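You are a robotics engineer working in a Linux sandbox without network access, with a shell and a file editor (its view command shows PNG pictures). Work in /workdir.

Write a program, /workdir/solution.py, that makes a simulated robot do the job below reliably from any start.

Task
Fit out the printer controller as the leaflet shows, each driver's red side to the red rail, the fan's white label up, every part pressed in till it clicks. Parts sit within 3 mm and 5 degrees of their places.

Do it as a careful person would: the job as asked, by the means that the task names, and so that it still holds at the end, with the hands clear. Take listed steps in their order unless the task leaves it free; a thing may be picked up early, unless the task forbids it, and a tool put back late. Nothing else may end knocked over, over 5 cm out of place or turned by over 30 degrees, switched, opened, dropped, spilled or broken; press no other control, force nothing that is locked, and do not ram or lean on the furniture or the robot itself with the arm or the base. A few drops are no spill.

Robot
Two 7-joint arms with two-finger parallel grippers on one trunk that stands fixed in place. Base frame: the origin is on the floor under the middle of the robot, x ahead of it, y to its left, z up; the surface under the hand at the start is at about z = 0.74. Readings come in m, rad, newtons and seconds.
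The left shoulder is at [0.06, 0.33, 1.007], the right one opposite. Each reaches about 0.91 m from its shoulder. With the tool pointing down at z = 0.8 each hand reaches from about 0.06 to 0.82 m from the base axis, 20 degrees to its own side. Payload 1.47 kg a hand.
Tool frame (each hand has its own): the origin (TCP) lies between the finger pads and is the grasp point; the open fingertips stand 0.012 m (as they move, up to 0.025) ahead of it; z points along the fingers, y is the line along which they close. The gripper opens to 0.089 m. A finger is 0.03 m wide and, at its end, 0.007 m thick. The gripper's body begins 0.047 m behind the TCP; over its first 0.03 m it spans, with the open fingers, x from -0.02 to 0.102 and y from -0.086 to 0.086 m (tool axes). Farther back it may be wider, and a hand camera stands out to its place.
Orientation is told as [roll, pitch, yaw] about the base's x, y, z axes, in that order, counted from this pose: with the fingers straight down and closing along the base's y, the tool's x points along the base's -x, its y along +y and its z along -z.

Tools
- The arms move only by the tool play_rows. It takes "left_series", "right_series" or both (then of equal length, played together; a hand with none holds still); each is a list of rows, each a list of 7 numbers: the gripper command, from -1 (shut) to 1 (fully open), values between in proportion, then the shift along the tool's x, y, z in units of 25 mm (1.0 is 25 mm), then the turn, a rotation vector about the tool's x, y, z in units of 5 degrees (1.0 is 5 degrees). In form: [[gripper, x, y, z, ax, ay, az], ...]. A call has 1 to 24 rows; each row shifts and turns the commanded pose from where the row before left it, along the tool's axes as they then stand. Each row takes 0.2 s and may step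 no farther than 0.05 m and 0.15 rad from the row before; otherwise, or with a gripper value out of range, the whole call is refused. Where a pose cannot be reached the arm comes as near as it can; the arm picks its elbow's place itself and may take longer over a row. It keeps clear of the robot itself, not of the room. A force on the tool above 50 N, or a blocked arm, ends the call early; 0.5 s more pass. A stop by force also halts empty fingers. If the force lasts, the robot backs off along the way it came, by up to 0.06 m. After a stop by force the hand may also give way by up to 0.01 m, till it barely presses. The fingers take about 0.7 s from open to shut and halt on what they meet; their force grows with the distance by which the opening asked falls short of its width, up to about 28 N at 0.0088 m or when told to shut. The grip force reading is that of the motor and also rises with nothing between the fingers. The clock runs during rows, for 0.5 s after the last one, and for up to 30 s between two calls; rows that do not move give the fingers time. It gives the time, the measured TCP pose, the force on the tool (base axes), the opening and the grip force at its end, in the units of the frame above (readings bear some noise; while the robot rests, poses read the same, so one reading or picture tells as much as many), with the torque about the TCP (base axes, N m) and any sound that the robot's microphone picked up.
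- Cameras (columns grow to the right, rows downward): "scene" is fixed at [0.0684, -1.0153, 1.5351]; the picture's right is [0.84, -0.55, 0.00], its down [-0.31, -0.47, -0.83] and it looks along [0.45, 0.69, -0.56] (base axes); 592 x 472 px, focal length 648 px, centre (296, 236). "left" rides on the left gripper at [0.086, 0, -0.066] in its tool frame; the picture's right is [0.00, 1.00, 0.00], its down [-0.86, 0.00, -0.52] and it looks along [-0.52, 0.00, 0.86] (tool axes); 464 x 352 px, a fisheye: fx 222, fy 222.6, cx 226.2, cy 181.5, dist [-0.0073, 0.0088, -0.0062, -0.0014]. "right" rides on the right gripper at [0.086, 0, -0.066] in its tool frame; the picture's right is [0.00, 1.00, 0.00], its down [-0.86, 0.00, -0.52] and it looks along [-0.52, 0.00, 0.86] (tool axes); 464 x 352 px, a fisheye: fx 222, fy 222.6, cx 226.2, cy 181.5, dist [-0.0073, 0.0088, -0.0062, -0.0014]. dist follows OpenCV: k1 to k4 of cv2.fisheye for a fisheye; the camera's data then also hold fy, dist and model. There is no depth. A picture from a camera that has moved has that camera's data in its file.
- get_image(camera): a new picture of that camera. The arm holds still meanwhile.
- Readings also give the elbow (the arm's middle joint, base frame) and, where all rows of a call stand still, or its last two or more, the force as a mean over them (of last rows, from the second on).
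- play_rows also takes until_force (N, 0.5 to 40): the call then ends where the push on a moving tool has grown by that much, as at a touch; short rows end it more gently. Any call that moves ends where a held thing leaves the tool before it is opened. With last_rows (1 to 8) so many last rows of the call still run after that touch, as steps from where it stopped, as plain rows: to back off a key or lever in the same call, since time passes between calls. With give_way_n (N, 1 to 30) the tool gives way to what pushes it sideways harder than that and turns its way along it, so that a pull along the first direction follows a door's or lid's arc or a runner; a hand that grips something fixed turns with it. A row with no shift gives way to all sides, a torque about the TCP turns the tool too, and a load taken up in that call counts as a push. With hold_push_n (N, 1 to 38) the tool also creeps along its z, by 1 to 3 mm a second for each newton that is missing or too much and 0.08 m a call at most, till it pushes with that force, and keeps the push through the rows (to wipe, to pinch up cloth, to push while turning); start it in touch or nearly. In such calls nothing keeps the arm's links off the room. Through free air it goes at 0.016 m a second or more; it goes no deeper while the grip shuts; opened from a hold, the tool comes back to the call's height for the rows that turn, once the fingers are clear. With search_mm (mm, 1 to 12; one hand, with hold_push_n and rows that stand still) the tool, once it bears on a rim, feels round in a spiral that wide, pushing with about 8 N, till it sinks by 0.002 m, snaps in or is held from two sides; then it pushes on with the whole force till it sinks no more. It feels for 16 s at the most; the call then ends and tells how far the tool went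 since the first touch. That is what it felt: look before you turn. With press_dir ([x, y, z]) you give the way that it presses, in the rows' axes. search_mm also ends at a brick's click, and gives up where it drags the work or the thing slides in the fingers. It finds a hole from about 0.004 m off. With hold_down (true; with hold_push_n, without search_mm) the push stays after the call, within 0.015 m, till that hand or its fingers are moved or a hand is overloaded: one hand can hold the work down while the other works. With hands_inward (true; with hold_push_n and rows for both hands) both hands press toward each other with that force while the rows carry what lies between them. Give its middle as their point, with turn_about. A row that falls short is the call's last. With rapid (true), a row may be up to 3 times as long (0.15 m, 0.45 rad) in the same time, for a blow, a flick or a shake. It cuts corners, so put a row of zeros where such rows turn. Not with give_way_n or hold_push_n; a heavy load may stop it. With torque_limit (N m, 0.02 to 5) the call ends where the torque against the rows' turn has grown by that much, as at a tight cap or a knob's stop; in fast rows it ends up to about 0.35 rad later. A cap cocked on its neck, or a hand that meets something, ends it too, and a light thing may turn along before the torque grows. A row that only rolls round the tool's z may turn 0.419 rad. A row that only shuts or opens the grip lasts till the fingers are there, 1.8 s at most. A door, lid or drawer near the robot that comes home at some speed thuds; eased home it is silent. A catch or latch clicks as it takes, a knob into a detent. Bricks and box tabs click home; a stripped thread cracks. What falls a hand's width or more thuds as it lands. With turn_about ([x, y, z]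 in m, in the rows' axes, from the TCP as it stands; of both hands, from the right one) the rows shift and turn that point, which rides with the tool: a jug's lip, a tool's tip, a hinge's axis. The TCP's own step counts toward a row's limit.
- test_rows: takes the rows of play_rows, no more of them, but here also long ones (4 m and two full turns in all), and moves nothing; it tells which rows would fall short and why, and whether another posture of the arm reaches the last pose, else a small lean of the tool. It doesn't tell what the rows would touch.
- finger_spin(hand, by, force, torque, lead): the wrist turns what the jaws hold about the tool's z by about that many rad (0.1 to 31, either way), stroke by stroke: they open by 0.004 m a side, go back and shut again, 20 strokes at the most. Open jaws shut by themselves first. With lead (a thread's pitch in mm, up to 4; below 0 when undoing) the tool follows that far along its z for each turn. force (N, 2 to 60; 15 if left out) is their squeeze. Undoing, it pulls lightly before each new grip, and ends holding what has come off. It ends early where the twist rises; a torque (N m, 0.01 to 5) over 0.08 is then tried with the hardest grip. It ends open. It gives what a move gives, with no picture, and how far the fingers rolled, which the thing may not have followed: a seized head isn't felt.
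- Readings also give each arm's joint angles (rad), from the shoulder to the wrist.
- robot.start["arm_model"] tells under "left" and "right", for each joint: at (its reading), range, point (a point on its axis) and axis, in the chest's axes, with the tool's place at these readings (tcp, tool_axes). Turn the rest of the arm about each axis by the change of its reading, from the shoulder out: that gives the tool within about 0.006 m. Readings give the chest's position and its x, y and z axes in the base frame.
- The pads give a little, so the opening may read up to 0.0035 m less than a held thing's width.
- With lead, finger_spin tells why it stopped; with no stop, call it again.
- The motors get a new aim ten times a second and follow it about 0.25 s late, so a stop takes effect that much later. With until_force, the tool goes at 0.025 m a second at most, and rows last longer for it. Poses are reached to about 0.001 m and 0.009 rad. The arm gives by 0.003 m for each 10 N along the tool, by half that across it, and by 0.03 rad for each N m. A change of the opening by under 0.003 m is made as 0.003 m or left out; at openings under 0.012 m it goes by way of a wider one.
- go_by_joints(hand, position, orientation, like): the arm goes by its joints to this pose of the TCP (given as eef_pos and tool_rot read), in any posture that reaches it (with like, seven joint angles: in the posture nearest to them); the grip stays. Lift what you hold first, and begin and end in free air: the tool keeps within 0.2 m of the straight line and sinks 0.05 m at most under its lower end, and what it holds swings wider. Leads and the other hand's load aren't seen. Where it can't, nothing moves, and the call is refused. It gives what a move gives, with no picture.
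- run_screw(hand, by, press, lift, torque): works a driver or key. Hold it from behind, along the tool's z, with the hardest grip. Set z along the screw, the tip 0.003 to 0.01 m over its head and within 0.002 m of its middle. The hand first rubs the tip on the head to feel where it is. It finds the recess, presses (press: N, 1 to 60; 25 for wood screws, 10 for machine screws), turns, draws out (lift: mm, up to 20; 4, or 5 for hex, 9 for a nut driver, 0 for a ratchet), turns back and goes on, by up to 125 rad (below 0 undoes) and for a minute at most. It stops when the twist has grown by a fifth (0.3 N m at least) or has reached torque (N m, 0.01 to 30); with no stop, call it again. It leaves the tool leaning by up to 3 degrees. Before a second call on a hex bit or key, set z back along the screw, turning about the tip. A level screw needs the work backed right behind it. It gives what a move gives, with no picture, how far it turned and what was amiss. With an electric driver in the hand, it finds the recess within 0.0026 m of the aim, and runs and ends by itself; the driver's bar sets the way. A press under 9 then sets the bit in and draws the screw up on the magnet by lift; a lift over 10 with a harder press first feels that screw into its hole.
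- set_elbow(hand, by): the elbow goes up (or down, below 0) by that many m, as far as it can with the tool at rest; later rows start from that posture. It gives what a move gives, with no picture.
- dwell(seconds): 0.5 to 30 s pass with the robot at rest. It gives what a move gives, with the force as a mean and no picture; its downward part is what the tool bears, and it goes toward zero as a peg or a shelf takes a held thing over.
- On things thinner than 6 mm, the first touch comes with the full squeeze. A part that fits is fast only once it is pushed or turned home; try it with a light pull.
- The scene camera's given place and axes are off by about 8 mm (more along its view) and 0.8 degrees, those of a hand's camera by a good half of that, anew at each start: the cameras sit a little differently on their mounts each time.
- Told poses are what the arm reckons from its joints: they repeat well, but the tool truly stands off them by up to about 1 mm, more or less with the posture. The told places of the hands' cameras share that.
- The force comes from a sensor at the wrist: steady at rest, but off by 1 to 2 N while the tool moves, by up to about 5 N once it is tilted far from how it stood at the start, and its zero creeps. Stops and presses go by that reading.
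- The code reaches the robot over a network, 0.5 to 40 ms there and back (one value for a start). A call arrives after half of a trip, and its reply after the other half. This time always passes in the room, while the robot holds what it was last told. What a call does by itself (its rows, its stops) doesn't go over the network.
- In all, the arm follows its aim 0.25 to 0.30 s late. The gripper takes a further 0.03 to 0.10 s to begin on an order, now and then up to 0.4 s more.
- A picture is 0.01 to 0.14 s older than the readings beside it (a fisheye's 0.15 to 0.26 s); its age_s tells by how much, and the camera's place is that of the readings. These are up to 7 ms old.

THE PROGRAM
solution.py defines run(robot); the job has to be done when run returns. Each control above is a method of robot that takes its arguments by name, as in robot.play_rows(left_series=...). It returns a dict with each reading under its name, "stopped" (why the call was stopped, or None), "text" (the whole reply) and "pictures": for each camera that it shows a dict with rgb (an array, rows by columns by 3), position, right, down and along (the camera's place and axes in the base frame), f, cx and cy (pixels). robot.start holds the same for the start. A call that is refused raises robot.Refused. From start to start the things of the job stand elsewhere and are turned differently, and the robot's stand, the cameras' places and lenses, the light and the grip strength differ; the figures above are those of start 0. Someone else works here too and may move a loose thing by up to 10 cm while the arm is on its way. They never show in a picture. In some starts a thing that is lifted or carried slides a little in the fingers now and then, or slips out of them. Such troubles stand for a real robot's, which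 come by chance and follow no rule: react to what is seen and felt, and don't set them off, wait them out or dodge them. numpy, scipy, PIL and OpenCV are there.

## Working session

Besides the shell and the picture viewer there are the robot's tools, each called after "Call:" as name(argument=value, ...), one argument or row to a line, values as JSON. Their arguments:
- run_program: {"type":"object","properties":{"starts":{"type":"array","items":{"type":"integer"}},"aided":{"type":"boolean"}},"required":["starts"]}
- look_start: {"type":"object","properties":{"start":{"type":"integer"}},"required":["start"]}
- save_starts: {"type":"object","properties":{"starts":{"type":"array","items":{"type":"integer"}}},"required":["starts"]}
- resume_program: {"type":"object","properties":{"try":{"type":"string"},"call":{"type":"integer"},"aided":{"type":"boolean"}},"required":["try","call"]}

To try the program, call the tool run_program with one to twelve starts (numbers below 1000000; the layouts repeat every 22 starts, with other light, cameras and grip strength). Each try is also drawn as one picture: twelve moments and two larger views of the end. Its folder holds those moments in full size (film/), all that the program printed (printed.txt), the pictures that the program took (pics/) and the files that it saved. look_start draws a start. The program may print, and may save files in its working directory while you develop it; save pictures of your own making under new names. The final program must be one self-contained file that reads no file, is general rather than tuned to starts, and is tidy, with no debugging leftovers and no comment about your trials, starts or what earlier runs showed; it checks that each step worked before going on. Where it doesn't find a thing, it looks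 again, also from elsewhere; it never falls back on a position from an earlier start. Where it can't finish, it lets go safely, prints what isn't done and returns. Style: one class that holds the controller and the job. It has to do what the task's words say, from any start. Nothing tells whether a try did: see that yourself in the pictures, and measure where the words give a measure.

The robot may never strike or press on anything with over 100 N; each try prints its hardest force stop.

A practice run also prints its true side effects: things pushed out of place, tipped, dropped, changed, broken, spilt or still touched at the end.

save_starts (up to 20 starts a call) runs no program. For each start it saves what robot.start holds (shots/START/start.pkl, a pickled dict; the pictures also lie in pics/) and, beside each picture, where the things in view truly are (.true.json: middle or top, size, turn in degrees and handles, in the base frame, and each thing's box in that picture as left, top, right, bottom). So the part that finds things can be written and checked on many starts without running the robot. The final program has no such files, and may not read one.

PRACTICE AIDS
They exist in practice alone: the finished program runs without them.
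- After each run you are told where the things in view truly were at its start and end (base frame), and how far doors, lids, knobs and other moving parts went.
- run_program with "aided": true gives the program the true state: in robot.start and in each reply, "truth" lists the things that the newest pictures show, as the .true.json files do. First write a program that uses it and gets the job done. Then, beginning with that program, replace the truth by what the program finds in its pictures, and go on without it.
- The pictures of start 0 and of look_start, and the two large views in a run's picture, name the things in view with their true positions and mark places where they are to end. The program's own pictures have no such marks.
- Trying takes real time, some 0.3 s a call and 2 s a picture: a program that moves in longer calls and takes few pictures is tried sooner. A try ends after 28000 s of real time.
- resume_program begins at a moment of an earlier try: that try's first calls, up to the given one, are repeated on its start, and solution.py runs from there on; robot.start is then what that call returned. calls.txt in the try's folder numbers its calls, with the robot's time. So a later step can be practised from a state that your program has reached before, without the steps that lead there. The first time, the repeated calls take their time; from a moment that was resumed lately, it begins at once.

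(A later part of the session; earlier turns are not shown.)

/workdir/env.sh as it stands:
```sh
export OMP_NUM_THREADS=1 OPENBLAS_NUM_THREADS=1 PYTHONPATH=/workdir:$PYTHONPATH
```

```bash
cd /workdir; cat src/a_geometry.py src/b_shapes.py
```

```text
"""Fits out the printer controller: drivers, plugs, fuses, wifi module, lid and fan.

Things are found by matching drawn models of the kit against the hand cameras' pictures. A planner
chains grasps that stand each part up and bring it to its socket, where it is pressed till it clicks.
Poses are 4 x 4 matrices in metres; the shapes of the kit and the hand are given in millimetres.
"""
import functools
import itertools
from types import SimpleNamespace as Record

import cv2
import numpy as np
from scipy.spatial.transform import Rotation

MM = 1e-3
DEG = np.pi / 180
X, Y, Z = np.eye(3)
DOWN = np.diag([-1., 1., -1.])
SIDE = {'left': 1, 'right': -1}


# ---------------------------------------------------------------- poses

def rot(vector):
    vector = np.asarray(vector, float)
    return Rotation.from_rotvec(vector.reshape(-1, 3)).as_matrix().reshape(vector.shape + (3,))


def rotvec(T):
    return Rotation.from_matrix(T[..., :3, :3].reshape(-1, 3, 3)).as_rotvec().reshape(T.shape[:-2] + (3,))


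def pose(rotation=np.eye(3), position=(0, 0, 0)):
    T = np.zeros(np.broadcast_shapes(np.shape(rotation)[:-2], np.shape(position)[:-1]) + (4, 4))
    T[..., :3, :3], T[..., :3, 3], T[..., 3, 3] = rotation, position, 1
    return T


def inv(T):
    return np.linalg.inv(T)


def norm(vector):
    return np.linalg.norm(vector, axis=-1)


def put(T, points):
    return np.asarray(points) @ T[:3, :3].T + T[:3, 3]


def twist(x):
    return pose(rot(x[3:]), x[:3])


def untwist(T):
    return np.concatenate([T[..., :3, 3], rotvec(T)], -1)


def turned(angle):
    return pose(rot(np.multiply.outer(angle, Z)))


def shifted(T, offset):
    return pose(T[..., :3, :3], T[..., :3, 3] + offset)


def raised(T, height):
    return shifted(T, np.multiply.outer(height, Z))


def aligning(a, b):
    """The least rotation that brings direction a to direction b."""
    axis = np.cross(a, b)
    angle = np.arctan2(norm(axis), np.dot(a, b))
    return rot(angle * (axis / norm(axis) if norm(axis) > 1e-9 else X))


def levelled(T):
    return pose(aligning(T[:3, 2], Z) @ T[:3, :3], T[:3, 3])


def between(A, B, share):
    share = np.asarray(share)[..., None]
    return pose(A[:3, :3] @ rot(share * rotvec(inv(A) @ B)), A[:3, 3] + share * (B - A)[:3, 3])


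def tilt(T):
    return np.arccos(np.clip(T[..., 2, 2], -1, 1))


def lean(tool):
    return np.pi - tilt(tool)


def grid(*axes):
    return np.stack(np.meshgrid(*axes, indexing='ij'), -1).reshape(-1, len(axes))


# ---------------------------------------------------------------- arms

def arm_model(start, hand):
    data = start['arm_model'][hand]
    chest = pose(np.transpose(start['chest axes']), start['chest position'])
    axes = np.array(data['axis']) @ chest[:3, :3].T
    return Record(side=SIDE[hand], at=np.array(data['at']), limits=np.array(data['range']).T,
                  points=put(chest, data['point']), axes=axes / norm(axes)[:, None],
                  tool=chest @ pose(np.transpose(data['tool_axes']), data['tcp']))


def forward(arm, joints):
    """Tool poses and Jacobians (turns weighed as 0.3 m a radian) for rows of joint angles."""
    turns = rot((joints - arm.at)[..., None] * arm.axes)
    links = pose(turns, arm.points - np.einsum('njab,jb->nja', turns, arm.points))
    for j in range(1, 7):
        links[:, j] = links[:, j - 1] @ links[:, j]
    tools = links[:, 6] @ arm.tool
    axes = np.einsum('njab,jb->nja', links[..., :3, :3], arm.axes)
    points = np.einsum('njab,jb->nja', links[..., :3, :3], arm.points) + links[..., :3, 3]
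    jacobian = np.concatenate([np.cross(axes, tools[:, None, :3, 3] - points), .3 * axes], -1)
    return tools, jacobian.transpose(0, 2, 1)


def postures(arm, tools, near=None):
    """Elbow-up joint angles for tool poses, and how awkward each is (infinite when out of reach)."""
    wrist = tools[:, :3, 3] - .27 * tools[:, :3, 2] - arm.points[0]
    azimuth = np.arctan2(wrist[:, 1], wrist[:, 0])
    joints = np.tile([0, .3, 0, 1.6, 0, 1.3, 0.], (len(tools), 1))
    joints[:, 0] = np.clip(-arm.side * azimuth, -1.6, 1.6)
    roll = rotvec(inv(forward(arm, joints)[0]) @ tools)
    joints[:, 6] = roll @ (arm.axes[6] @ arm.tool[:3, :3])
    if near is not None:
        joints[:] = near
    for step in range(22):
        reached, jacobian = forward(arm, joints)
        error = np.c_[(tools - reached)[:, :3, 3], .3 * rotvec(tools @ inv(reached))]
        square = jacobian @ jacobian.transpose(0, 2, 1)
        wish = -joints * [0, 0, .4, 0, 0, 0, 0] * (step < 16)
        rest = error[..., None] - jacobian @ wish[..., None]
        change = wish + (jacobian.transpose(0, 2, 1) @ np.linalg.solve(square + 1e-4 * np.eye(6), rest))[..., 0]
        change /= np.maximum(1, abs(change).max(1, keepdims=True) / .5)
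        joints = np.clip(joints + change, *(arm.limits + [[.1], [-.1]]))
    room = np.minimum(joints - arm.limits[0], arm.limits[1] - joints).min(1)
    agility = np.sqrt(abs(np.linalg.eigvalsh(square)[:, 0]))
    cost = (.03 / np.maximum(agility, 1e-3)) ** 2 + 2 * np.maximum(0, .45 - room) + .05 * abs(joints[:, 4])
    body = wrist + arm.points[0]
    across = np.maximum(-body[:, 1] * arm.side, 0)
    free = (norm(body[:, :2]) > .24) & (norm(wrist[:, :2]) > .2) & (body[:, 0] > .1 + .45 * across) & (across < .3)
    return joints, np.where((norm(error) < .3 * MM) & (agility > .025) & (joints[:, 3] > .2) & free, cost, np.inf)


# ---------------------------------------------------------------- shapes of the kit and the hand

PALETTE = {
    'table': (.46, .54, .49), 'wood': (.63, .58, .46), 'grey': (.28, .28, .26), 'black': (.13, .13, .12),
    'dark': (.15, .19, .15), 'pins': (.24, .21, .13), 'silver': (.43, .44, .43), 'white': (.66, .66, .62),
    'pcb': (.12, .27, .18), 'green': (.19, .51, .28), 'blue': (.16, .34, .6), 'yellow': (.6, .49, .13),
    'red': (.58, .17, .14), 'orange': (.64, .39, .11), 'purple': (.34, .25, .4),
}
MATERIAL = {name: number for number, name in enumerate(PALETTE)}


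def span(length, middle=0):
    return middle - length / 2, middle + length / 2


def box(material, x, y, z, cuts=(), solid=True):
    """A box, less what lies beyond the planes in cuts (normal, point). Paint is not solid."""
    low, high = np.sort([x, y, z], 1).T
    planes = [np.c_[np.r_[np.eye(3), -np.eye(3)], np.r_[high, -low]]]
    planes += [[np.r_[normal, np.dot(normal, point)] / norm(normal)] for normal, point in cuts]
    return Record(material=material, planes=np.vstack(planes) * [1, 1, 1, MM], low=low * MM, high=high * MM, solid=solid)


def disc(material, axis, middle, radius, extent, solid=False):
    spans = [span(2 * radius, c) for c in middle]
    spans.insert(axis, extent)
    normals = [np.insert([np.cos(a), np.sin(a)], axis, 0) for a in DEG * np.array([30, 60, 120, 150, 210, 240, 300, 330])]
    return box(material, *spans, [(n, np.insert(np.array(middle, float), axis, 0) + radius * n) for n in normals], solid)


def frame(material, middle, inner, wall, z, bevel=0, rail=None):
    """Four walls round an opening; rail is the material of the wall on the -x side."""
    (x, y), (a, b), walls = middle, np.divide(inner, 2), []
    for s in (-1, 1):
        cut_x = [((-s, 0, 1), (x + s * a, 0, z[1] - bevel))] if bevel else []
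        cut_y = [((0, -s, 1), (0, y + s * b, z[1] - bevel))] if bevel else []
        walls += [box(rail if rail and s < 0 else material, (x + s * a, x + s * (a + wall)), span(2 * (b + wall), y), z, cut_x),
                  box(material, span(2 * (a + bevel), x), (y + s * b, y + s * (b + wall)), z, cut_y)]
    return walls


def model(solids):
    low, high = np.array([s.low for s in solids]), np.array([s.high for s in solids])
    counts = [len(s.planes) for s in solids]
    hard = np.array([s.solid for s in solids])
    corners = (low[:, None] + grid(*[(0, 1)] * 3) * (high - low)[:, None])[hard]
    return Record(planes=np.vstack([s.planes for s in solids]), first=np.r_[0, np.cumsum(counts)],
                  materials=np.repeat([MATERIAL[s.material] for s in solids], counts), corners=corners,
                  points=low[:, None] + grid(*[(0, .5, 1)] * 3) * (high - low)[:, None],
                  middle=(low[hard].min(0) + high[hard].max(0)) / 2, size=high[hard].max(0) - low[hard].min(0))


DRIVER_SOCKETS = [(-52 + 26 * i, 25) for i in range(5)]
PLUG_SOCKETS = [(-60 + 27 * i, -27) for i in range(3)]
FUSE_SOCKETS = [(24, -29), (57, -29)]
WIFI_SOCKET = (52, -3)
HOLDERS = {'plug holder': [(135, 25), (185, 25), (235, 25)], 'fuse holder': [(-130, -105), (-180, -105)],
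           'wifi holder': [(-235, -105)]}
BOARD = np.array([660, 280, 12]) * MM
CASE_RIM = 9.9
LID_TOP = 28


def case_model():
    solids = frame('grey', (0, 0), (164.3, 104.4), 1.9, (-10.5, CASE_RIM))
    solids += [box('grey', span(166), span(106), (-10.5, -8.5)), box('pcb', span(154.3), span(94.3), (-1.6, 0)),
               box('black', span(13.5, -5), span(13.5, -7), (0, 1.7), solid=False)]
    solids += [disc('silver', 2, (-62 + 11 * i, -6), 3.1, (0, 5.2), True) for i in range(4)]
    solids += frame('white', WIFI_SOCKET, (20.6, 2.4), 3.1, (0, 7.9), 1.2)
    for (x, y), colour in zip(DRIVER_SOCKETS, ['blue'] * 3 + ['yellow'] * 2):
        solids += frame('black', (x, y), (13.6, 19.2), 3.05, (0, 8), 1.4, 'red')
        solids.append(box(colour, span(19.3, x), span(6.3, 8.85), (0, .1), solid=False))
    for x, y in PLUG_SOCKETS:
        solids += frame('green', (x, y), (14.3, 8.3), 3.2, (0, 8.9), 1.3)
        solids.append(box('pcb', span(14.3, x), span(8.3, y), (0, .1), solid=False))
    for (x, y), colour in zip(FUSE_SOCKETS, ('red', 'blue')):
        solids += frame('black', (x, y), (15.1, 2.3), 3.05, (0, 7.8), 1.2)
        solids += [box(colour, span(21, x), span(6.4, -40.2), (0, .1), solid=False),
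                   box('black', span(15.1, x), span(2.3, y), (0, .1), solid=False)]
    return model(solids)


def holder_model(inner):
    return model(frame('grey', (0, 0), inner, 3.2, (0, 8.5), .8) + [box('wood', span(inner[0]), span(inner[1]), (0, .1), solid=False)])


def driver_model(colour):
    return model([box('pins', span(13.2), span(18.8), (0, 5.9)), box(colour, span(15.1), span(20.6), (5.65, 8.9)),
                  box('red', (-8.2, -4.5), span(20.7), (5.45, 9.4)), box('black', (4.5, 8.2), span(20.7), (5.45, 9.4)),
                  box(colour, span(10.7), span(13.9), (5.9, 22.3))])


def plug_model():
    solids = [box('green', span(13.8), span(7.85), (0, 9.2)), box('green', span(17.3), span(12.7), (8.2, 22.6))]
    for s in (-1, 1):
        solids += [disc('dark', 1, (s * 4.05, 15.9), 2, span(16)),
                   box('dark', span(4.3, s * 4.1), span(4.2), (21.6, 22.7), solid=False)]
    return model(solids)


def fuse_model(colour):
    return model([box('silver', span(14.4), span(1.8), (0, 7.3)), box(colour, span(18.8), span(4.8), (6.3, 18.8))])


def wifi_model():
    return model([box('black', span(20), span(2), (0, 11.9)), box('purple', span(24.4), span(1.8), (10, 28)),
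                  box('silver', span(16.2), span(5.2), (13.5, 21.2)), box('black', span(24.4), span(4.8), (7.6, 11.9))])


def lid_model():
    solids = [box('orange', span(168), span(108), (0, LID_TOP)), box('orange', span(160), span(100), (-6, 0)),
              disc('dark', 2, (0, 0), 16.4, (27, 28.1))]
    solids += frame('orange', (0, 0), (40.8, 40.8), 3, (27, 38), 1)
    solids += [box('dark', span(1.5, s * (40 + 7 * i)), span(60), (27, 28.1), solid=False) for s in (-1, 1) for i in range(6)]
    return model(solids)


def fan_model():
    return model([box('black', span(40), span(40), (0, 19.9)), disc('black', 2, (0, 0), 17.9, (1, 19.95)),
                  disc('white', 2, (0, 0), 7.7, (1, 20.1))])


def tip_reach(width):
    """How far the fingertips stand ahead of the TCP at an opening (mm)."""
    return np.sqrt(55 ** 2 - ((width - 17) / 2) ** 2) - 29.9


def finger_model(width):
    tip, a, solids = tip_reach(width), width / 2, []
    for s in (-1, 1):
        for half, y, z in ((14.7, (a, a + 2.2), (tip - 39.2, tip - 1.6)), (15.5, (a + 2.2, a + 7.2), (tip - 40.2, tip))):
            bevels = [((k, 0, 1), (k * (half - 2.4), 0, z[1])) for k in (-1, 1)]
            solids.append(box('black', span(2 * half), np.multiply(s, y), z, bevels))
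        solids += [box('black', span(15.2), (s * (a + 6), s * (a + 14)), (tip - 50, tip - 12)),
                   disc('black', 0, (s * (a + 10.9), tip - 46.3), 5.15, span(27.9))]
    return model(solids)


def shell(boxes, step):
    """Points on the faces of boxes (mm)."""
    points = []
    for spans in boxes:
        low, high = np.sort(spans, 1).T
        inside = grid(*[np.linspace(a, b, int(np.ceil((b - a) / step)) + 1) for a, b in zip(low, high)])
        points.append(inside[(np.isclose(inside, low) | np.isclose(inside, high)).any(1)])
    return np.vstack(points) * MM


@functools.lru_cache(None)
def hand_outline(width, opening):
    """Points on the fingers, as they sweep from opening to width, and on the rest of the hand."""
    tip, a, b = tip_reach(width), width / 2, opening / 2
    fingers = [(span(30), (s * (a + 1), s * (b + 7.2)), (tip - 24, tip)) for s in (-1, 1)]
    fingers += [(span(15.2), (s * (b + 10), s * (b + 14)), (tip - 24, tip - 12)) for s in (-1, 1)]
    body = [(span(24), (s * (a + 4), s * (b + 12)), (tip - 42, tip - 26)) for s in (-1, 1)]
    body += [(span(30), span(2 * b + 44), (-47, tip - 44)), (span(40), span(2 * b + 84), (-77, -44)),
             (span(76), span(104), (-130, -68)), ((-58, -35), span(32), (-120, -83)), ((35, 109), span(44), (-105, -60))]
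    return shell(fingers, 4.5), np.r_[shell(body, 15), shell([(span(100), span(110), (-320, -130))], 50)]


def kind(shape, colour, rests, turns=2, sockets=(), slack=None, holder=None, perch=0.):
    """rests: the directions that may point up on a flat top; turns: the order of its symmetry;
    slack: the tilt (degrees) from which it falls upright; perch: its height when it stands in its holder."""
    large = shape.size[0] > .1
    return Record(model=shape, colour=MATERIAL[colour], rests=[np.divide(up, norm(up)) for up in rests], turns=turns,
                  sockets=sockets, slack=slack, holder=holder, perch=perch * MM, large=large,
                  skin=shell(shape.corners[:, [0, 7]].transpose(0, 2, 1) / MM, max(3, shape.size[0] / MM / 12)),
                  hull=shell([np.transpose([shape.middle - shape.size / 2, shape.middle + shape.size / 2]) / MM], 12),
                  groups=None, stances=None)


DRIVER_RESTS = [Z, (1, 0, -.225), (-1, 0, -.225), (0, 1, -.265), (0, -1, -.265), -Z]
KINDS = {
    'case': kind(case_model(), 'pcb', [Z], 1),
    'blue driver': kind(driver_model('blue'), 'blue', DRIVER_RESTS, 1, DRIVER_SOCKETS[:3], slack=18),
    'yellow driver': kind(driver_model('yellow'), 'yellow', DRIVER_RESTS, 1, DRIVER_SOCKETS[3:], slack=18),
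    'plug': kind(plug_model(), 'green', [Z, Y, X, -Z], 2, PLUG_SOCKETS, slack=6),
    'red fuse': kind(fuse_model('red'), 'red', [Y, X, -Z], 2, FUSE_SOCKETS[:1], holder='fuse holder', perch=2),
    'blue fuse': kind(fuse_model('blue'), 'blue', [Y, X, -Z], 2, FUSE_SOCKETS[1:], holder='fuse holder', perch=2),
    'wifi module': kind(wifi_model(), 'purple', [Y, X], 2, [WIFI_SOCKET], holder='wifi holder', perch=1),
    'lid': kind(lid_model(), 'orange', [Z], 2, [(0, 0)]),
    'fan': kind(fan_model(), 'black', [Z, X, -Z], 4, [(0, 0)]),
    'plug holder': kind(holder_model((15.3, 9.3)), 'grey', [Z]),
    'fuse holder': kind(holder_model((15.9, 3.3)), 'grey', [Z]),
    'wifi holder': kind(holder_model((21.9, 3.4)), 'grey', [Z]),
}
PARTS = [name for name in KINDS if KINDS[name].sockets]


def same_colour(name):
    return [other for other in KINDS if KINDS[other].colour == KINDS[name].colour]


def resting(shape, rotation, place):
    """Poses in which the shape's middle lies over place and its lowest corner at place's height."""
    offset = rotation @ shape.middle
    offset[..., 2] = (rotation[..., 2, :] @ shape.corners.reshape(-1, 3).T).min(-1)
    return pose(rotation, place - offset)
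```

```bash
cd /workdir; sed -n 48,80p src/h_handling.py; cat ed.py; cat off.py; cat mock.py | head -150
```

```text
            view, earlier = self.snap(hand), move
            for other in self.others(thing, *checked):
                near = not other.seat and self.distance(thing, other) < (.1 if other.name == 'lid' else .04)
                if (near or other.name == 'case' and self.in_case(thing)) and not self.track(other, view) and other.name not in HOLDERS:
                    earlier, checked = None, checked + [other]
                    self.inspect(other)
            if not self.track(thing, view):
                thing.failures.append((hand, move.turn))
                thing.inspected = False
            if self.unsettled or not thing.inspected:
                return None
        return None

    def take(self, thing, move):
        """Grips and lifts the thing; false, with the hand clear again, if it isn't held as planned."""
        hand, target, loosely = move.hand, thing.pose @ move.grasp, thing.odd or move.rough
        self.grip(hand, move.openings[0])
        tare = self.weight(hand)
        if self.lower(hand, target, .0015 * (move.gap < .0012), 3) < (.004 if loosely else .002):
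            self.grip(hand, 0)
            self.note('gripped', hand, move)
            if abs(self.width(hand) - move.width) < 1.5 or (loosely or self.in_case(thing)) and self.holds(hand, 0):
                gripped = self.tool(hand)
                move.rough |= abs(self.width(hand) - move.width) > 1.5
                move.grasp, move.width = move.grasp @ twist(untwist(inv(target) @ gripped) * [1, 0, 1, 0, 1, 0]), self.width(hand)
                self.held, self.load = thing, put(inv(move.grasp), thing.kind.hull)
                if self.in_case(thing) and not self.comes_free(hand, tare):
                    self.line(hand, gripped, .003, until_force=8)
                elif self.line(hand, raised(gripped, .03), .01) and self.holds(hand, 0 if loosely else move.width):
                    move.width = self.width(hand)
                    return True
        thing.failures.append((hand, move.turn))
        self.release(hand, move.openings[0])
def sub(file,*pairs):
    p='/workdir/src/'+file; s=open(p).read()
    for a,b in zip(pairs[::2],pairs[1::2]):
        assert s.count(a)==1,(file,s.count(a),a); s=s.replace(a,b)
    open(p,'w').write(s)
def method(file,name,new):
    import re
    p='/workdir/src/'+file; s=open(p).read()
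    m=re.search(r'^    def %s\(.*?(?=^\n    (def |@|# ---)|^\n\n|\Z)'%name,s,re.S|re.M); assert m,name
    open(p,'w').write(s[:m.start()]+new.lstrip('\n')+s[m.end():])
import pickle,time,glob,sys,os
SRC=sorted(f[:-3] for f in os.listdir('/workdir/src') if f[1]=='_')
def load_src(names=None): return ''.join(open('/workdir/src/%s.py'%n).read() for n in (names.split() if names else SRC))
open('/tmp/prog_%d.py'%os.getpid(),'w').write(load_src()); exec(compile(load_src(),'/tmp/prog_%d.py'%os.getpid(),'exec'))
np.set_printoptions(suppress=True,linewidth=190,precision=2)
def logfile(n): return sorted(glob.glob('/workdir/runs/*_start%d/log.pkl'%n))[0]
class Off(Fitter):
    def __init__(s,n):
        s.D=D=pickle.load(open(logfile(n) if isinstance(n,int) else n,'rb')); super().__init__(Record(start=D['start'])); s.L=D['log']; s.P=sorted(glob.glob(os.path.dirname(logfile(n) if isinstance(n,int) else n)+'/pics/*.png'),key=lambda p:int(os.path.basename(p).split('_')[0]))[3:]
    def view(s,i):
        l=dict(s.L[i]); l['rgb']=l['rgb'] if 'rgb' in l else cv2.imread(s.P[i])[...,::-1]; return Record(hand=l['hand'],lens=s.lenses[l['hand']],image=l['rgb']*np.float32(s.gains[l['hand']]/255),tool=l['tool'],fingers=finger_model(l['width']))
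    def overview(s,shift=0): s.V=[s.view(i) for i in range(8)]; return s.V
    def truth(s,ids=range(8)): return list({(t['name'],tuple(t['centre'])):t for i in ids for t in s.L[i]['truth']}.values())
    def note(s,*a): print(*a)
    def draw(s,v,things,area=None,scale=1):
        area=np.r_[0,0,v.lens.size] if area is None else area
        faces,_=render(v.lens,s.items(v,things)[1:],area,2); im=cv2.resize(np.ascontiguousarray(crop(v.image,area)[...,::-1]),None,fx=scale,fy=scale,interpolation=cv2.INTER_CUBIC); im=(255*np.clip(im,0,1)**.8).astype(np.uint8)
        f=cv2.medianBlur(cv2.resize(faces.astype(np.float32),im.shape[1::-1],interpolation=cv2.INTER_NEAREST),3); e=cv2.morphologyEx(f,cv2.MORPH_GRADIENT,np.ones((2,2)))>0; im[e]=im[e]//2+np.array([127,0,127],np.uint8); return im
def tile(ims,c,out):
    h=max(i.shape[0] for i in ims); w=max(i.shape[1] for i in ims); ims=[np.pad(i,((0,h-i.shape[0]),(0,w-i.shape[1]),(0,0))) for i in ims]
    while len(ims)%c: ims.append(ims[0]*0)
    cv2.imwrite(out,np.vstack([np.hstack(ims[i:i+c]) for i in range(0,len(ims),c)]))
def restore(f,e):
    """set f.things from an event record; returns the subject"""
    f.mounts,f.gains,f.board,f.ground,f.table=f.D['state']; f.things=[]; sub=None; f.held=None; b=e[4] if len(e)>4 else f.board; f.board=None; f.map_board(b); f.things=[]
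    for name,T,odd,ins,seat,held,me in e[3]:
        t=f.thing(name,T,odd=odd,inspected=ins,seat=seat and Record(base=seat[0],pose=seat[1])); f.things.append(t)
        if me: sub=t
        if held: f.held=t
    return sub
def seat_of(f,name):
    n=sum(bool(t.seat) for t in f.named(name)); base,h=('lid',LID_TOP) if name=='fan' else ('case',CASE_RIM if name=='lid' else .5)
    return Record(base=base,pose=pose(position=np.array([*KINDS[name].sockets[n],h])*MM))
# kinematic mock robot: mock.py LAYOUT[:dropchance[:seed]] ...  (needs ./build.sh dev) -> tmp/mock_startN/log.txt
import sys,os,json,glob,contextlib
exec(compile(open('/workdir/solution.py').read(),'/workdir/solution.py','exec'))
NAMES={'controller case':['case'],'driver module':['blue driver']*3+['yellow driver']*2,'terminal plug':['plug']*3,'flat fuse':['red fuse','blue fuse'],'wifi module':['wifi module'],'controller lid':['lid'],'lid fan':['fan']}
def layout(n):
    tr={}
    for p in [p for m in (n,n+22) for p in glob.glob('/workdir/shots/%d/pics/*.true.json'%m)]:
        d=json.load(open(p))
        for k in (d if isinstance(d,list) else d['things']):
            if 'size' in k: tr[k['name'],tuple(k['centre'])]=k
    for p in glob.glob('/workdir/runs/*_start*/log.pkl'):
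        if int(p.split('start')[1].split('/')[0])%22==n and int(p.split('/')[3][:3])>=12 and len(tr)<15:
            for l in pickle.load(open(p,'rb'))['log'][:8]:
                for k in l['truth'] or []:
                    if 'size' in k and not any(a==k['name'] and norm(np.subtract(b,k['centre']))<.004 for a,b in tr): tr[k['name'],tuple(k['centre'])]=k
    return list(tr.values())
class Mock:
    class Refused(Exception): pass
    def __init__(s,n,drop,seed):
        s.rng=np.random.default_rng(seed); s.drop=drop; s.r=dict(pickle.load(open('/workdir/runs/014_start137/log.pkl','rb'))['start']); s.start=dict(s.r)
        f=s.f=Fitter(s); s.T={h:f.tool(h) for h in SIDE}; s.held=None; s.things=[]; left={k:list(v) for k,v in NAMES.items()}; L=layout(n)
        b=[k for k in L if 'board' in k['name']][0]; f.board=pose(rot(b['yaw']*DEG*Z),[*b['centre'][:2],.752])
        for k in L:
            if left.get(k['name']):
                name=left[k['name']].pop(0); R=rot(k['yaw']*DEG*Z); R=rot(-k['tilt']*DEG*Y)@R if name=='case' else R@rot(s.rng.choice([-1,1])*k['tilt']*DEG*X)
                s.things.append(f.thing(name,pose(R,k['centre']-R@KINDS[name].model.middle),true=k['name'],on=None))
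        print('missing',sum(left.values(),[]))
        s.fixed=[(KINDS[a].model,f.board@pose(position=[x*MM,y*MM,0])) for a,P in HOLDERS.items() for x,y in P]
        s.fixed+=[(model([box('wood',span(660),span(280),(-12,0))]),f.board),(model([box('white',span(420),(168,360),(-12,253),[((0,-2.1,1),(0,168,-12))])]),f.board)]
    def reply(s,**k):
        for h in SIDE:
            s.r[h+'_eef_pos']=s.T[h][:3,3].tolist(); s.r[h+'_tool_rot']=Rotation.from_matrix(s.T[h][:3,:3]@DOWN).as_euler('xyz').tolist()
        if s.held: s.held[0].pose=s.T[s.held[1]]@s.held[2]
        for t in s.things*2:
            if t.on and not(s.held and s.held[0] is t): t.pose=t.on[0].pose@t.on[1]
        return {**s.r,'stopped':None,'heard':None,**k}
    def fall(s,far):
        t=s.held[0]; s.held=None; k=t.kind; m=s.f.middle(t)
        if t.on or k.holder and not far and tilt(t.pose)<.2 and s.f.on_board(m): return
        up=max([u*q for u in k.rests for q in ([1,1,1],[-1,-1,1])],key=lambda u:t.pose[2,:3]@u); R=aligning(t.pose[:3,:3]@up,Z)@t.pose[:3,:3]
        if far and not k.large: m=m+np.r_[s.rng.normal(0,.015,2),0]; R=rot(s.rng.uniform(0,6)*Z)@aligning(k.rests[1],Z)
        g=np.zeros(MAP_SIZE,np.float32)+TABLE; z=max(TABLE+.012*s.f.on_board(m),stamped(g,[o for o in s.things if o is not t])[cells(m)])
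        t.pose=resting(k.model,R,np.r_[m[:2],z])
    def go_by_joints(s,hand,position,orientation,like):
        far=norm(s.T[hand][:3,3]-position)>.1; s.T[hand]=pose(Rotation.from_euler('xyz',orientation).as_matrix()@DOWN,position); s.r[hand+'_joint angles']=like; r=s.reply()
        if s.held and far and s.rng.random()<s.drop: s.fall(True); s.r[hand+'_width']=0; return s.reply(stopped='the held thing left the tool')
        return r
    def play_rows(s,hold_push_n=0,**k):
        h='left' if 'left_series' in k else 'right'; rows=np.array(k[h+'_series']); w=(rows[0,0]+1)*44.5
        assert norm(rows[:,1:4]).max()<=2 and norm(rows[:,4:]).max()*5*DEG<=.15
        for r in rows: s.T[h]=s.T[h]@twist(r[1:]*np.repeat([.025,5*DEG],3))
        s.r[h+'_joint angles']=postures(s.f.arms[h],s.T[h][None],np.array(s.r[h+'_joint angles']))[0][0].tolist(); s.reply()
        if w>1:
            if s.held and s.held[1]==h: s.fall(False)
        elif not s.held:
            for t in s.things:
                if norm(s.f.middle(t)-s.T[h][:3,3])>.11 or s.r[h+'_width']==0: continue
                p=put(inv(s.T[h])@t.pose,shell([np.transpose(c[[0,7]])/MM for c in t.kind.model.corners],1.5))/MM
                p=p[(abs(p[:,0])<15)&(p[:,2]<24.6)&(abs(p[:,1])<s.r[h+'_width']*500)]
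                if len(p): w=np.ptp(p[:,1]); s.held=(t,h,inv(s.T[h])@t.pose); t.on=None; break
        else: w=s.r[h+'_width']/MM
        s.r[h+'_width']=w*MM
        if hold_push_n>20 and s.held:
            t=s.held[0]; b=[o for o in s.things if o.name==('lid' if t.name=='fan' else 'case')][0]; t.pose=raised(t.pose,.002); t.on=(b,inv(b.pose)@t.pose); s.held=(t,h,inv(s.T[h])@t.pose); return s.reply(heard='snap')
        return s.reply()
    def get_image(s,camera):
        lens=s.f.lenses[camera]; C=inv(s.T[camera]@s.f.mounts[camera]); it=[(finger_model(s.r[camera+'_width']/MM),inv(s.f.mounts[camera]))]+[(m,C@T) for m,T in s.fixed+[(t.kind.model,t.pose) for t in s.things]]
        col=np.vstack([[PALETTE['table']]]+[np.array(list(PALETTE.values()))[m.materials]*(.8+.2*(m.planes[:,:3]@(inv(C)@T)[:3,:3].T@[.2,.3,.93]))[:,None] for m,T in it])
        im=blur(halve(np.float32(col)[render(lens,it,np.r_[0,0,lens.size],2)[0]]),.6); im=np.uint8(np.clip(im+s.rng.normal(0,.006,im.shape),0,1)*255)
        return s.reply(pictures={camera:dict(rgb=im)},truth=[dict(name=t.true,centre=s.f.middle(t),size=0,tilt=round(tilt(t.pose)/DEG),yaw=0) for t in s.things])
for a in sys.argv[1:]:
    n,drop,seed=(list(map(float,a.split(':')))+[0,0])[:3]; d='/workdir/tmp/mock_start%d'%(n+22*seed); os.makedirs(d,exist_ok=True); os.chdir(d)
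    with open('printed.txt','w') as o,contextlib.redirect_stdout(o): run(Mock(int(n),drop,int(seed)))
```

```bash
cd /workdir; cat src/c_vision.py; ls runs | tail -30; cat drill.py; cat ti4.py
```

```text
# ---------------------------------------------------------------- drawing models into fisheye pictures

def distorted(lens, angle):
    square, k = np.minimum(angle * angle, 2.2), lens.dist
    return 1 + square * (k[0] + square * (k[1] + square * (k[2] + square * k[3])))


def project(lens, points):
    radius = np.hypot(points[..., 0], points[..., 1]) + 1e-12
    angle = np.arctan2(radius, points[..., 2])
    return lens.centre + lens.focal * points[..., :2] * (angle * distorted(lens, angle) / radius)[..., None]


def unproject(lens, pixels):
    flat = (pixels - lens.centre) / lens.focal
    radius = angle = norm(flat) + 1e-12
    for _ in range(6):
        angle = radius / distorted(lens, angle)
    return np.concatenate([flat * (np.sin(angle) / radius)[..., None], np.cos(angle)[..., None]], -1)


def lens_model(picture):
    """The lens, with the ray of each pixel and of four scattered samples in each pixel."""
    lens = Record(centre=np.array([picture['cx'], picture['cy']]), focal=np.array([picture['f'], picture['fy']]),
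                  dist=picture['dist'], size=np.array(picture['rgb'].shape[1::-1]), rays={})
    for fine in (1, 2):
        pixels = np.mgrid[:lens.size[0] * fine, :lens.size[1] * fine].T + .5
        pixels += np.random.default_rng(0).uniform(-.5, .5, pixels.shape) * (fine - 1)
        lens.rays[fine] = np.stack([np.float32(unproject(lens, row / fine - .5).T) for row in pixels], 1)
    return lens


def window(lens, points, margin):
    pixels = project(lens, points).reshape(-1, 2)
    return np.clip(np.r_[pixels.min(0) - margin, pixels.max(0) + margin + 2], 0, np.tile(lens.size, 2)).astype(int)


def crop(image, area):
    return image[area[1]:area[3], area[0]:area[2]]


def render(lens, items, area, fine=1):
    """For (shape, pose in the camera) items: each sample's face number (0: none) and inverse distance."""
    x0, y0, x1, y1 = area * fine
    rays = lens.rays[fine][:, y0:y1, x0:x1]
    near, faces, base = np.zeros(rays.shape[1:], np.float32), np.zeros(rays.shape[1:], np.int32), 1
    for shape, T in items:
        normals = shape.planes[:, :3] @ T[:3, :3].T
        offsets = shape.planes[:, 3] + normals @ T[:3, 3]
        planes = (normals / offsets[:, None]).astype(np.float32)
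        pixels = (project(lens, put(T, shape.points)) + .5) * fine - [x0, y0]
        low, high = pixels.min(1), pixels.max(1)
        pad = 1 + .03 * (high - low).max(1, keepdims=True)
        bounds = np.clip(np.c_[low - pad, high + pad + 1], 0, [x1 - x0, y1 - y0] * 2).astype(int)
        for i in np.flatnonzero((bounds[:, 2:] > bounds[:, :2]).all(1)):
            a, b, c, d = bounds[i]
            ids = np.arange(shape.first[i], shape.first[i + 1])
            front = offsets[ids] < 0
            if front.any():
                crossing = (planes[ids] @ rays[:, b:d, a:c].reshape(3, -1)).reshape(-1, d - b, c - a)
                entry = crossing[front].min(0)
                hit = (entry > crossing[~front].max(0)) & (entry > near[b:d, a:c])
                near[b:d, a:c][hit] = entry[hit]
                faces[b:d, a:c][hit] = base + ids[front][crossing[front][:, hit].argmin(0)]
        base += len(shape.planes)
    return faces, near


def blur(image, sigma):
    return cv2.GaussianBlur(image, (0, 0), sigma, borderType=cv2.BORDER_REPLICATE)


def band(image, sigma):
    return blur(image, sigma) - blur(image, 3 * sigma + 1.5)


def halve(image):
    return cv2.resize(image, None, fx=.5, fy=.5, interpolation=cv2.INTER_AREA)


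def paint(seen, faces):
    """The picture redrawn with one colour for each face, on a smooth backdrop."""
    flat = faces.ravel()
    count = np.maximum(np.bincount(flat), 1)[:, None]
    free = halve((faces == 0).astype(np.float32))
    weight = (blur(free, .8) ** 6 + 1e-9)[..., None]
    backdrop = (blur(seen * weight, 2) + .01 * blur(seen * weight, 6)) / (blur(weight, 2) + .01 * blur(weight, 6))[..., None]
    colours, missing = 0, seen
    for _ in range(3):
        samples = cv2.resize(missing, None, fx=2, fy=2, interpolation=cv2.INTER_NEAREST).reshape(-1, 3)
        colours = np.clip(colours + np.transpose([np.bincount(flat, c) for c in samples.T]) / count, 0, None)
        colours[0] = 0
        drawn = halve(colours.astype(np.float32)[faces]) + backdrop * free[..., None]
        missing = seen - blur(drawn, .6)
    return drawn


def edge_equations(view, items, sigma):
    """Normal equations for the twist of the first item that brings its edges onto those in the picture."""
    lens, (shape, T) = view.lens, items[0]
    area = window(lens, put(T, shape.points), 6 + 2 * sigma)
    if min(area[2:] - area[:2]) < 8:
        return np.zeros((6, 6)), np.zeros(6)
    seen = crop(view.image, area)
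    faces, near = render(lens, items, area, 2)
    drawn = band(paint(seen, faces), np.hypot(sigma, .5))
    edges = cv2.morphologyEx(faces.astype(np.float32), cv2.MORPH_GRADIENT, np.ones((2, 2))) > 0
    reach = np.ones((2 * int(2 * sigma + 1.6) + 1,) * 2, np.uint8)
    foremost = cv2.dilate(near * edges, reach)[::2, ::2]
    own = cv2.dilate(near * (edges & (faces <= len(shape.planes))), reach)[::2, ::2]
    v, u = np.nonzero((own > 0) & (own >= foremost))
    residual = (band(seen, sigma) - drawn)[v, u]
    slope = np.stack([cv2.Sobel(drawn, cv2.CV_32F, 1 - k, k, scale=1 / 8)[v, u] for k in (0, 1)], -1)
    steep = np.sqrt((slope ** 2).sum((1, 2)))
    weight = 1 / (1 + (norm(residual) / (.02 + .5 * sigma * steep)) ** 2) / (.03 + steep)
    points = lens.rays[1][:, v + area[1], u + area[0]].T / own[v, u, None]
    flow = np.stack([project(lens, points + 1e-5 * axis) - project(lens, points) for axis in T[:3, :3].T], -1) / 1e-5
    jacobian = -slope @ np.concatenate([flow, np.cross(put(inv(T), points)[:, None], flow)], -1)
    weighted = (jacobian * weight[:, None, None]).reshape(-1, 6)
    return weighted.T @ jacobian.reshape(-1, 6), weighted.T @ residual.ravel()


def misfit(view, items, area, plain=False):
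    """How much of the detail in an area of the picture the items leave unexplained, on a smooth or a plain backdrop."""
    seen = crop(view.image, area)
    drawn = paint(seen, render(view.lens, items, area, 2)[0] + plain)
    return np.log1p((norm(band(seen, .8) - band(drawn, .95)) / .015) ** 2).sum()


def align(sights, T, pivot, spread, blurs=(2.5, 2, 1.5, 1.2, 1, .7, .7, .7)):
    """Refines a pose on the edges in (view, world-to-camera, shape, other items) sights.
    spread tells how far the thing may shift along (mm) and turn about (degrees) the pivot's axes."""
    local = inv(pivot) @ T
    back = inv(local)
    adjoint = np.block([[back[:3, :3], np.cross(back[:3, 3], back[:3, :3].T).T], [np.zeros((3, 3)), back[:3, :3]]])
    stiffness, move = np.diag((2 / np.multiply(spread, np.repeat([MM, DEG], 3))) ** 2), np.eye(4)
    for sigma in blurs:
        equations = [edge_equations(view, [(shape, to_camera @ pivot @ move @ local), *others], sigma)
                     for view, to_camera, shape, others in sights]
        matrix, vector = map(sum, zip(*equations))
        step = np.linalg.solve(adjoint.T @ matrix @ adjoint + stiffness, 1.2 * adjoint.T @ vector - stiffness @ untwist(move))
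        move = move @ twist(step)
    return pivot @ move @ local


# ---------------------------------------------------------------- colours

LEVELS, UNIT = 40, 40


def colour_table():
    """Log likelihood of each colour under each material, over a range of shade and glare."""
    colours = (grid(*[np.arange(LEVELS) + .5] * 3) / LEVELS).astype(np.float32) ** 2
    table = np.full((len(PALETTE), len(colours)), .05, np.float32)
    shades = {.4: .08, .55: .12, .7: .17, .85: .2, 1: .2, 1.15: .15, 1.35: .08}
    glares = {0: .7, .07: .15, .16: .09, .3: .04, .5: .02}
    for row, base in zip(table, PALETTE.values()):
        for (shade, a), (glare, b) in itertools.product(shades.items(), glares.items()):
            middle = np.minimum(np.multiply(base, shade), 1) * (1 - glare) + .9 * glare
            sigma = .012 + .04 * middle.max()
            away = colours - middle.astype(np.float32)
            square = (away ** 2).sum(1) - .75 * (away @ (middle / norm(middle))) ** 2
            row += a * b * np.exp(-square / (2 * sigma ** 2)) / (31.5 * sigma ** 3)
    return np.log(table)


def colour_codes(image):
    return np.minimum(np.sqrt(image) * LEVELS, LEVELS - 1).astype(np.int32) @ np.array([LEVELS ** 2, LEVELS, 1], np.int32)


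def match(sights, shape, T, offsets, samples=200):
    """The colour evidence for a shape at a pose moved by each of the offsets, and the area (mm2) it is summed over."""
    middle, total, seen = put(T, shape.middle), np.zeros(len(offsets)), 1
    for sight in sights:
        lens, to_camera, evidence = sight.lens, sight.to_camera, sight.evidence
        area = window(lens, put(to_camera @ T, shape.points), 1)
        faces, near = render(lens, [(shape, to_camera @ T)], area)
        v, u = np.nonzero(faces)
        stride = len(v) // samples + 1
        v, u = v[::stride], u[::stride]
        here, there = put(to_camera, middle), put(to_camera, middle + offsets)
        shifts = np.rint(project(lens, there) - project(lens, here)).astype(int)
        rows = np.clip(v + area[1] + shifts[:, 1:], 0, lens.size[1] - 1)
        columns = np.clip(u + area[0] + shifts[:, :1], 0, lens.size[0] - 1)
        patch = (sight.distance / (lens.focal[0] * MM)) ** 2 * stride / len(sights)
        in_front = 1 / near[v, u] + np.float32(norm(there) - norm(here))[:, None] < sight.depth[rows, columns]
        total += (evidence[shape.materials[faces[v, u] - 1], rows, columns] * in_front).sum(1) * patch / UNIT
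        seen += (crop(sight.clear, area)[v, u] & (crop(sight.depth, area)[v, u] * near[v, u] > 1)).sum() * patch
    return total, seen
019_start163
019_start164
019_start165
019_start166
019_start168
019_start172
020_start203
020_start205
020_start207
020_start209
020_start211
020_start213
020_start214
020_start215
020_start216
020_start217
020_start218
020_start219
021_start221
021_start224
021_start225
021_start227
021_start228
021_start229
021_start232
021_start233
021_start235
021_start236
021_start239
021_start240
# drill.py NNN : one line per drop with what followed until the job ended
import sys,glob,re
for d in sorted(glob.glob('/workdir/runs/%s_*'%sys.argv[1])):
    cur=None
    for l in open(d+'/log.txt'):
        w=l.split(None,1)[1].strip() if l.startswith('[') else ''
        if w.startswith('DROPPED'):
            if cur is None: cur='%s %s %s:'%(d[-3:],l.split()[0],w[8:])
            else: cur+=' DROP'
        elif cur:
            if w.startswith('inspect') and 'case' not in w[:13]:
                m=re.search(r't(\d+) s\S+ TRUE\[(.*?)\] t(\d+)',w); cur+=' ?' if not m else ' i%s%.0f'%('o'*('(odd)' in w),sum(float(x)**2 for x in m[2].split())**.5)
            elif w.startswith('plan'): cur+=' N' if 'NONE' in w else ' R' if 'ROUGH' in w else ''
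            elif w.startswith('gripped'): cur+=' g(%.0f/%.0f)'%tuple(map(float,re.findall(r'[\d.]+',w)))
            elif w.startswith('TRACK LOST'): cur+=' L'
            elif w.startswith('OVERVIEW'): cur+=' O'
            elif w.startswith('SET ASIDE'): cur+=' A'
            elif w.startswith(('FITTED','GAVE UP')): print('OK  ' if w[0]=='F' else 'FAIL',re.sub(r'( N)+',' N',cur)[:170]); cur=None
from off import *
# re-run the close identifications of a logged run:  ti4.py RUN_startN[:picindex,...]
for a in sys.argv[1:]:
    a,*only=a.split(':'); only=[int(k) for k in only[0].split(',')] if only else None
    f=Off('runs/%s/log.pkl'%a); fin=[]
    f.note=lambda w,*k: fin.__setitem__(slice(None),k[0]) if w=='finalists' else None
    seen=set()
    for e in f.D['ev']:
        if e[0]!='inspect' or only and e[2] not in only: continue
        t=restore(f,e)
        if t is None: continue
        key=(t.name,*np.round(f.middle(t)/.004))
        if key in seen and not only: continue
        seen.add(key)
        views=[f.view(i) for i in range(e[2]-int(os.environ.get('NV',2)),e[2])]; tr=[k for k in f.L[e[2]-1]['truth']+f.L[e[2]-2]['truth'] if 'size' in k and t.name.split()[-1].replace('module','wifi') in k['name'].replace('lid fan','fan')]
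        if not tr: continue
        k=min(tr,key=lambda k:norm(k['centre']-f.middle(t))); f.things=f.others(t); t0=time.time()
        r=f.identify(same_colour(t.name),f.middle(t),views,.02 if t.kind.large else .009,True,None)
        bad=r is None or norm(f.middle(r)-k['centre'])>.002 or abs(tilt(r.pose)/DEG-k['tilt'])>7
        if bad or only or r.clarity<.15: print(a,e[2],t.name,'old',(f.middle(t)-k['centre'])*1e3,'t%d/%d'%(tilt(t.pose)/DEG,k['tilt']),'new',r and ((f.middle(r)-k['centre'])*1e3,r.odd,'t%d s%.1f c%.2f'%(tilt(r.pose)/DEG,r.sureness,r.clarity)),'%.0fs'%(time.time()-t0),flush=True)
    print(a,len(seen),'checked')
```

```bash
cd /workdir; . ./env.sh; python drill.py 021 | grep -i 'fan\|FAIL'; grep -n 'DROPPED wifi' -A40 runs/021_start239/log.txt | cut -c1-170 | head -70
```

```text
FAIL 221 [983/132] blue fuse: i1 i1 R R g(0/13) i2 i2 N i2 i2 R R g(0/20) i1 i1 R N i1 i1 N i1 i1 R R g(0/16) i1 i1 R R g(0/17) i1 i1 R R g(0/18) i1 i1 N i1 i1 N i1 i1 N i1 i1
FAIL 221 [1588/235] fan: ? ? ? ? ? ? O ? ? ? O io3 io2 g(42/40) i1 g(40/40) i1 g(40/40) A DROP ? ? ? ? ? O ? ? ? O ? ? ? O ? ? ?
FAIL 224 [1561/230] fan: ? ? ? O ? ? ? O ? ? ? O ? ? ?
OK   225 [1332/190] fan: ? ? ? ? O ? ? ? O ? ? ? O ? ? ? i2 i1 g(40/40) A DROP ? i6 ? g(20/20) i1 g(40/40) i0 g(40/40) A i0 i1 i1 g(40/40) i1 g(40/40) i1 g(40/40)
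FAIL 227 [1016/142] blue fuse: i2 i2 R g(0/19) i2 i1 N i2 i2 R R g(0/19) i2 i1 R R g(0/20) i2 i1 R R g(0/19) i1 i1 R R g(0/17) i0 i1 N i1 i1 R R g(0/20) i1 i1 R R g(0/17) i1 i
FAIL 227 [1649/254] fan: ? ? ? ? ? ? O ? ? ? O ? ? ? O ? ? ? ?
OK   228 [1696/236] fan: i1 g(40/40) g(40/40) i1 g(40/40) i1 g(40/40) A DROP i1 g(40/40) i0 g(40/40) i1 g(40/40)
OK   229 [1416/203] fan: ? i1 g(40/40) A DROP ? ? ? ? ? ? O i1 g(20/20) i0 g(40/40) i1 g(40/40)
OK   232 [1387/195] fan: i1 g(40/40) A DROP ? ? ? O i1 g(40/40) i1 g(40/40) i1 g(40/40)
FAIL 233 [1152/162] fan: ? ? ? ? O ? O ? O ? ? ?
OK   235 [1284/181] fan: ? ? ? O i1 g(40/40) A DROP ? ? ? O ? ? ? O ? ? ? O i1 i1 g(40/40)
FAIL 236 [1162/159] wifi module: i1 i1 N i1 i1 N i1 i1 N i1 i1 N i1 i1 N i1 i1 N i1 i1 N i1 i1 N i1 i1 N i1 i1 N i1 i1 N i1 i1 N i1 i1 N i1 i1 N i1 i1
FAIL 236 [1600/249] fan: ? ? ? ? O ? ? ? O ? ? ? O ? ? ?
FAIL 239 [778/102] red fuse: i1 i1 N i1 i1 R R g(0/14) i1 i1 N i1 i1 N i1 i1 N i1 i1 N i1 i1 N i1 i1 N i1 i1 N i1 i1 N i1 i1 N i1 i1 N i1 i1
FAIL 239 [1211/186] wifi module: ? ? ? ? ? O ? ? ? ? ? O ? ? ? ? O ? ?
FAIL 239 [1713/291] fan: ? ? ? O i1 g(40/40) A DROP i1 g(40/40) A DROP ? ? ? ? O ? ? ? O ? ? ? O ? ? ?
FAIL 240 [817/113] blue fuse: i1 i0 R R g(0/20) i1 i1 N i1 i1 R N i1 i1 N i1 i1 N i1 i1 N i1 i1 N i1 i1 N i1 i1 R R g(0/8) i2 i1 R N i1 i1 R R g(0/16) i1 i1 R R g(0/23) i2 i2
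FAIL 240 [1454/227] fan: ? ? ? ? O ? ? ? ? O ? ? ? O ? ? ?
477:[1211/186] DROPPED wifi module
478-[1217/187]   track case@[599 -90 762] t0 s2.0 TRUE[-0.9 -0.4 -0.4] t0 moved [-0.  -0.2 -0.4] [-0.3  0.  -0.1] s1.8 a11249 c0.46
479-[1220/188]   track case@[599 -90 761] t0 s2.0 TRUE[-0.6 -0.2 -0.5] t0 moved [ 0.3 -0.1 -0.5] [-0.1  0.  -0.1] s1.1 a9079 c0.38
480-[1227/190] inspect wifi module NOT FOUND at [551. 145. 761.] | 
481-[1231/191]   track case@[599 -90 762] t0 s2.0 TRUE[-0.7 -0.2 -0.4] t0 moved [ 0.2 -0.1 -0.4] [-0.5 -0.2  0.1] s1.8 a11112 c0.40
482-[1235/192]   track case@[600 -90 762] t0 s2.0 TRUE[-0.4 -0.4 -0.1] t0 moved [ 0.5 -0.2 -0.2] [ 0.1  0.2 -0. ] s1.5 a12822 c0.32
483-[1235/192] inspect wifi module NOT FOUND at [620. -53. 761.] | o0:t154:c-26
484-[1239/193]   track case@[599 -90 762] t0 s2.0 TRUE[-0.9 -0.4  0. ] t0 moved [-0.  -0.2  0. ] [-0.4  0.2 -0.2] s1.5 a8530 c0.26
485-[1243/194]   track case@[599 -90 762] t0 s2.0 TRUE[-0.8 -0.2 -0.2] t0 moved [ 0.1 -0.  -0.2] [ 0. -0. -0.] s1.1 a11251 c0.34
486-[1243/194] inspect wifi module NOT FOUND at [620. -53. 761.] | 
487-[1247/195]   track case@[599 -90 761] t0 s2.0 TRUE[-0.8 -0.4 -0.7] t0 moved [ 0.1 -0.3 -0.7] [-0.4 -0.2  0.1] s1.6 a9877 c0.38
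488-[1251/196]   track case@[600 -90 762] t0 s2.0 TRUE[-0.3 -0.3  0.1] t0 moved [ 0.5 -0.2  0. ] [-0.5 -0.1 -0.1] s1.9 a11409 c0.35
489-[1251/196] inspect wifi module NOT FOUND at [644. -68. 761.] | o0:t143:c-9 o-4:t172:c-6
490-[1255/197]   track case@[599 -90 762] t0 s2.0 TRUE[-0.5 -0.3 -0.3] t0 moved [ 0.4 -0.1 -0.3] [-0.1  0.2 -0. ] s1.7 a12109 c0.31
491-[1259/198]   track case@[600 -90 761] t0 s2.0 TRUE[-0.4 -0.1 -0.5] t0 moved [ 0.5  0.1 -0.5] [-0.1 -0.2 -0. ] s1.7 a9607 c0.36
492-[1259/198] inspect wifi module NOT FOUND at [644. -68. 761.] | o0:t164:c9
493-[1259/198] OVERVIEW
494-[1303/208] inspect wifi module NOT FOUND at [551. 145. 761.] | 
495-[1306/209]   track case@[599 -90 761] t0 s2.0 TRUE[-0.7 -0.4 -0.6] t0 moved [ 0.2 -0.3 -0.6] [-0.5 -0.2  0.1] s1.7 a11078 c0.39
496-[1310/210]   track case@[600 -90 762] t0 s2.0 TRUE[-0.4 -0.4 -0.3] t0 moved [ 0.5 -0.3 -0.3] [ 0.3  0.1 -0.1] s1.3 a13183 c0.30
497-[1310/210] inspect wifi module NOT FOUND at [626. -53. 761.] | o0:t165:c3 o-2:t156:c9 o-208:t102:c2 o-303:t148:c-3
498-[1314/211]   track case@[599 -91 762] t0 s2.0 TRUE[-0.6 -0.7 -0.2] t0 moved [ 0.3 -0.5 -0.3] [-0.3 -0.1 -0.1] s1.6 a10609 c0.35
499-[1318/212]   track case@[599 -90 762] t0 s2.0 TRUE[-0.9 -0.4 -0.1] t0 moved [-0.  -0.2 -0.1] [-0.   0.1  0.1] s1.3 a11090 c0.28
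500-[1318/212] inspect wifi module NOT FOUND at [626. -53. 761.] | 
501-[1322/213]   track case@[600 -90 762] t0 s2.0 TRUE[-0.4 -0.4 -0.2] t0 moved [ 0.5 -0.3 -0.2] [-0.1  0.2 -0. ] s1.3 a12852 c0.30
502-[1326/214]   track case@[599 -90 761] t0 s2.0 TRUE[-0.7 -0.3 -0.6] t0 moved [ 0.1 -0.2 -0.7] [-0.5 -0.1  0. ] s1.7 a11982 c0.39
503-[1326/214] inspect wifi module NOT FOUND at [623. -80. 761.] | o0:t162:c3 o-16:t158:c7 o-66:t127:c2 o-203:t129:c-6 o-265:t1
504-[1329/215]   track case@[599 -90 762] t0 s2.0 TRUE[-0.6 -0.  -0.3] t0 moved [ 0.3  0.1 -0.3] [-0.4 -0.2  0. ] s1.8 a11594 c0.36
505-[1333/216]   track case@[599 -91 762] t0 s2.0 TRUE[-0.9 -0.6 -0.3] t0 moved [-0.  -0.5 -0.3] [-0.1  0.1  0.1] s1.5 a11657 c0.30
506-[1333/216] inspect wifi module NOT FOUND at [623. -80. 761.] | 
507-[1333/216] survey 
508-     yellow driver@[ 624 -116  774] t0 s2.6 TRUE[-0.9 -0.2 -1.1] t0 
509-     yellow driver@[ 624 -142  774] t0 s2.4 TRUE[ 0.1 -0.2 -2.2] t0 
510-     plug@[572 -30 774] t0 s2.5 TRUE[-0.7 -0.1  0.3] t0 
511-     plug@[572 -57 774] t0 s2.6 TRUE[-0.8 -0.1 -0.8] t1 
512-     plug@[572 -84 774] t0 s2.6 TRUE[-0.8 -0.1 -0.8] t1 
513-     red fuse@[ 602 -117  765] t89 s1.8 TRUE[-0.3  0.1 -0.2] t90 
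514-     blue fuse@[ 570 -147  772] t0 s2.3 TRUE[ 0.1 -0.1 -0.8] t0 
515-     plug holder@[ 683 -224  756] t0 s1.0  
516-     plug holder@[ 683 -274  756] t0 s1.0  
517-     plug holder@[ 683 -324  756] t0 s1.0  
```

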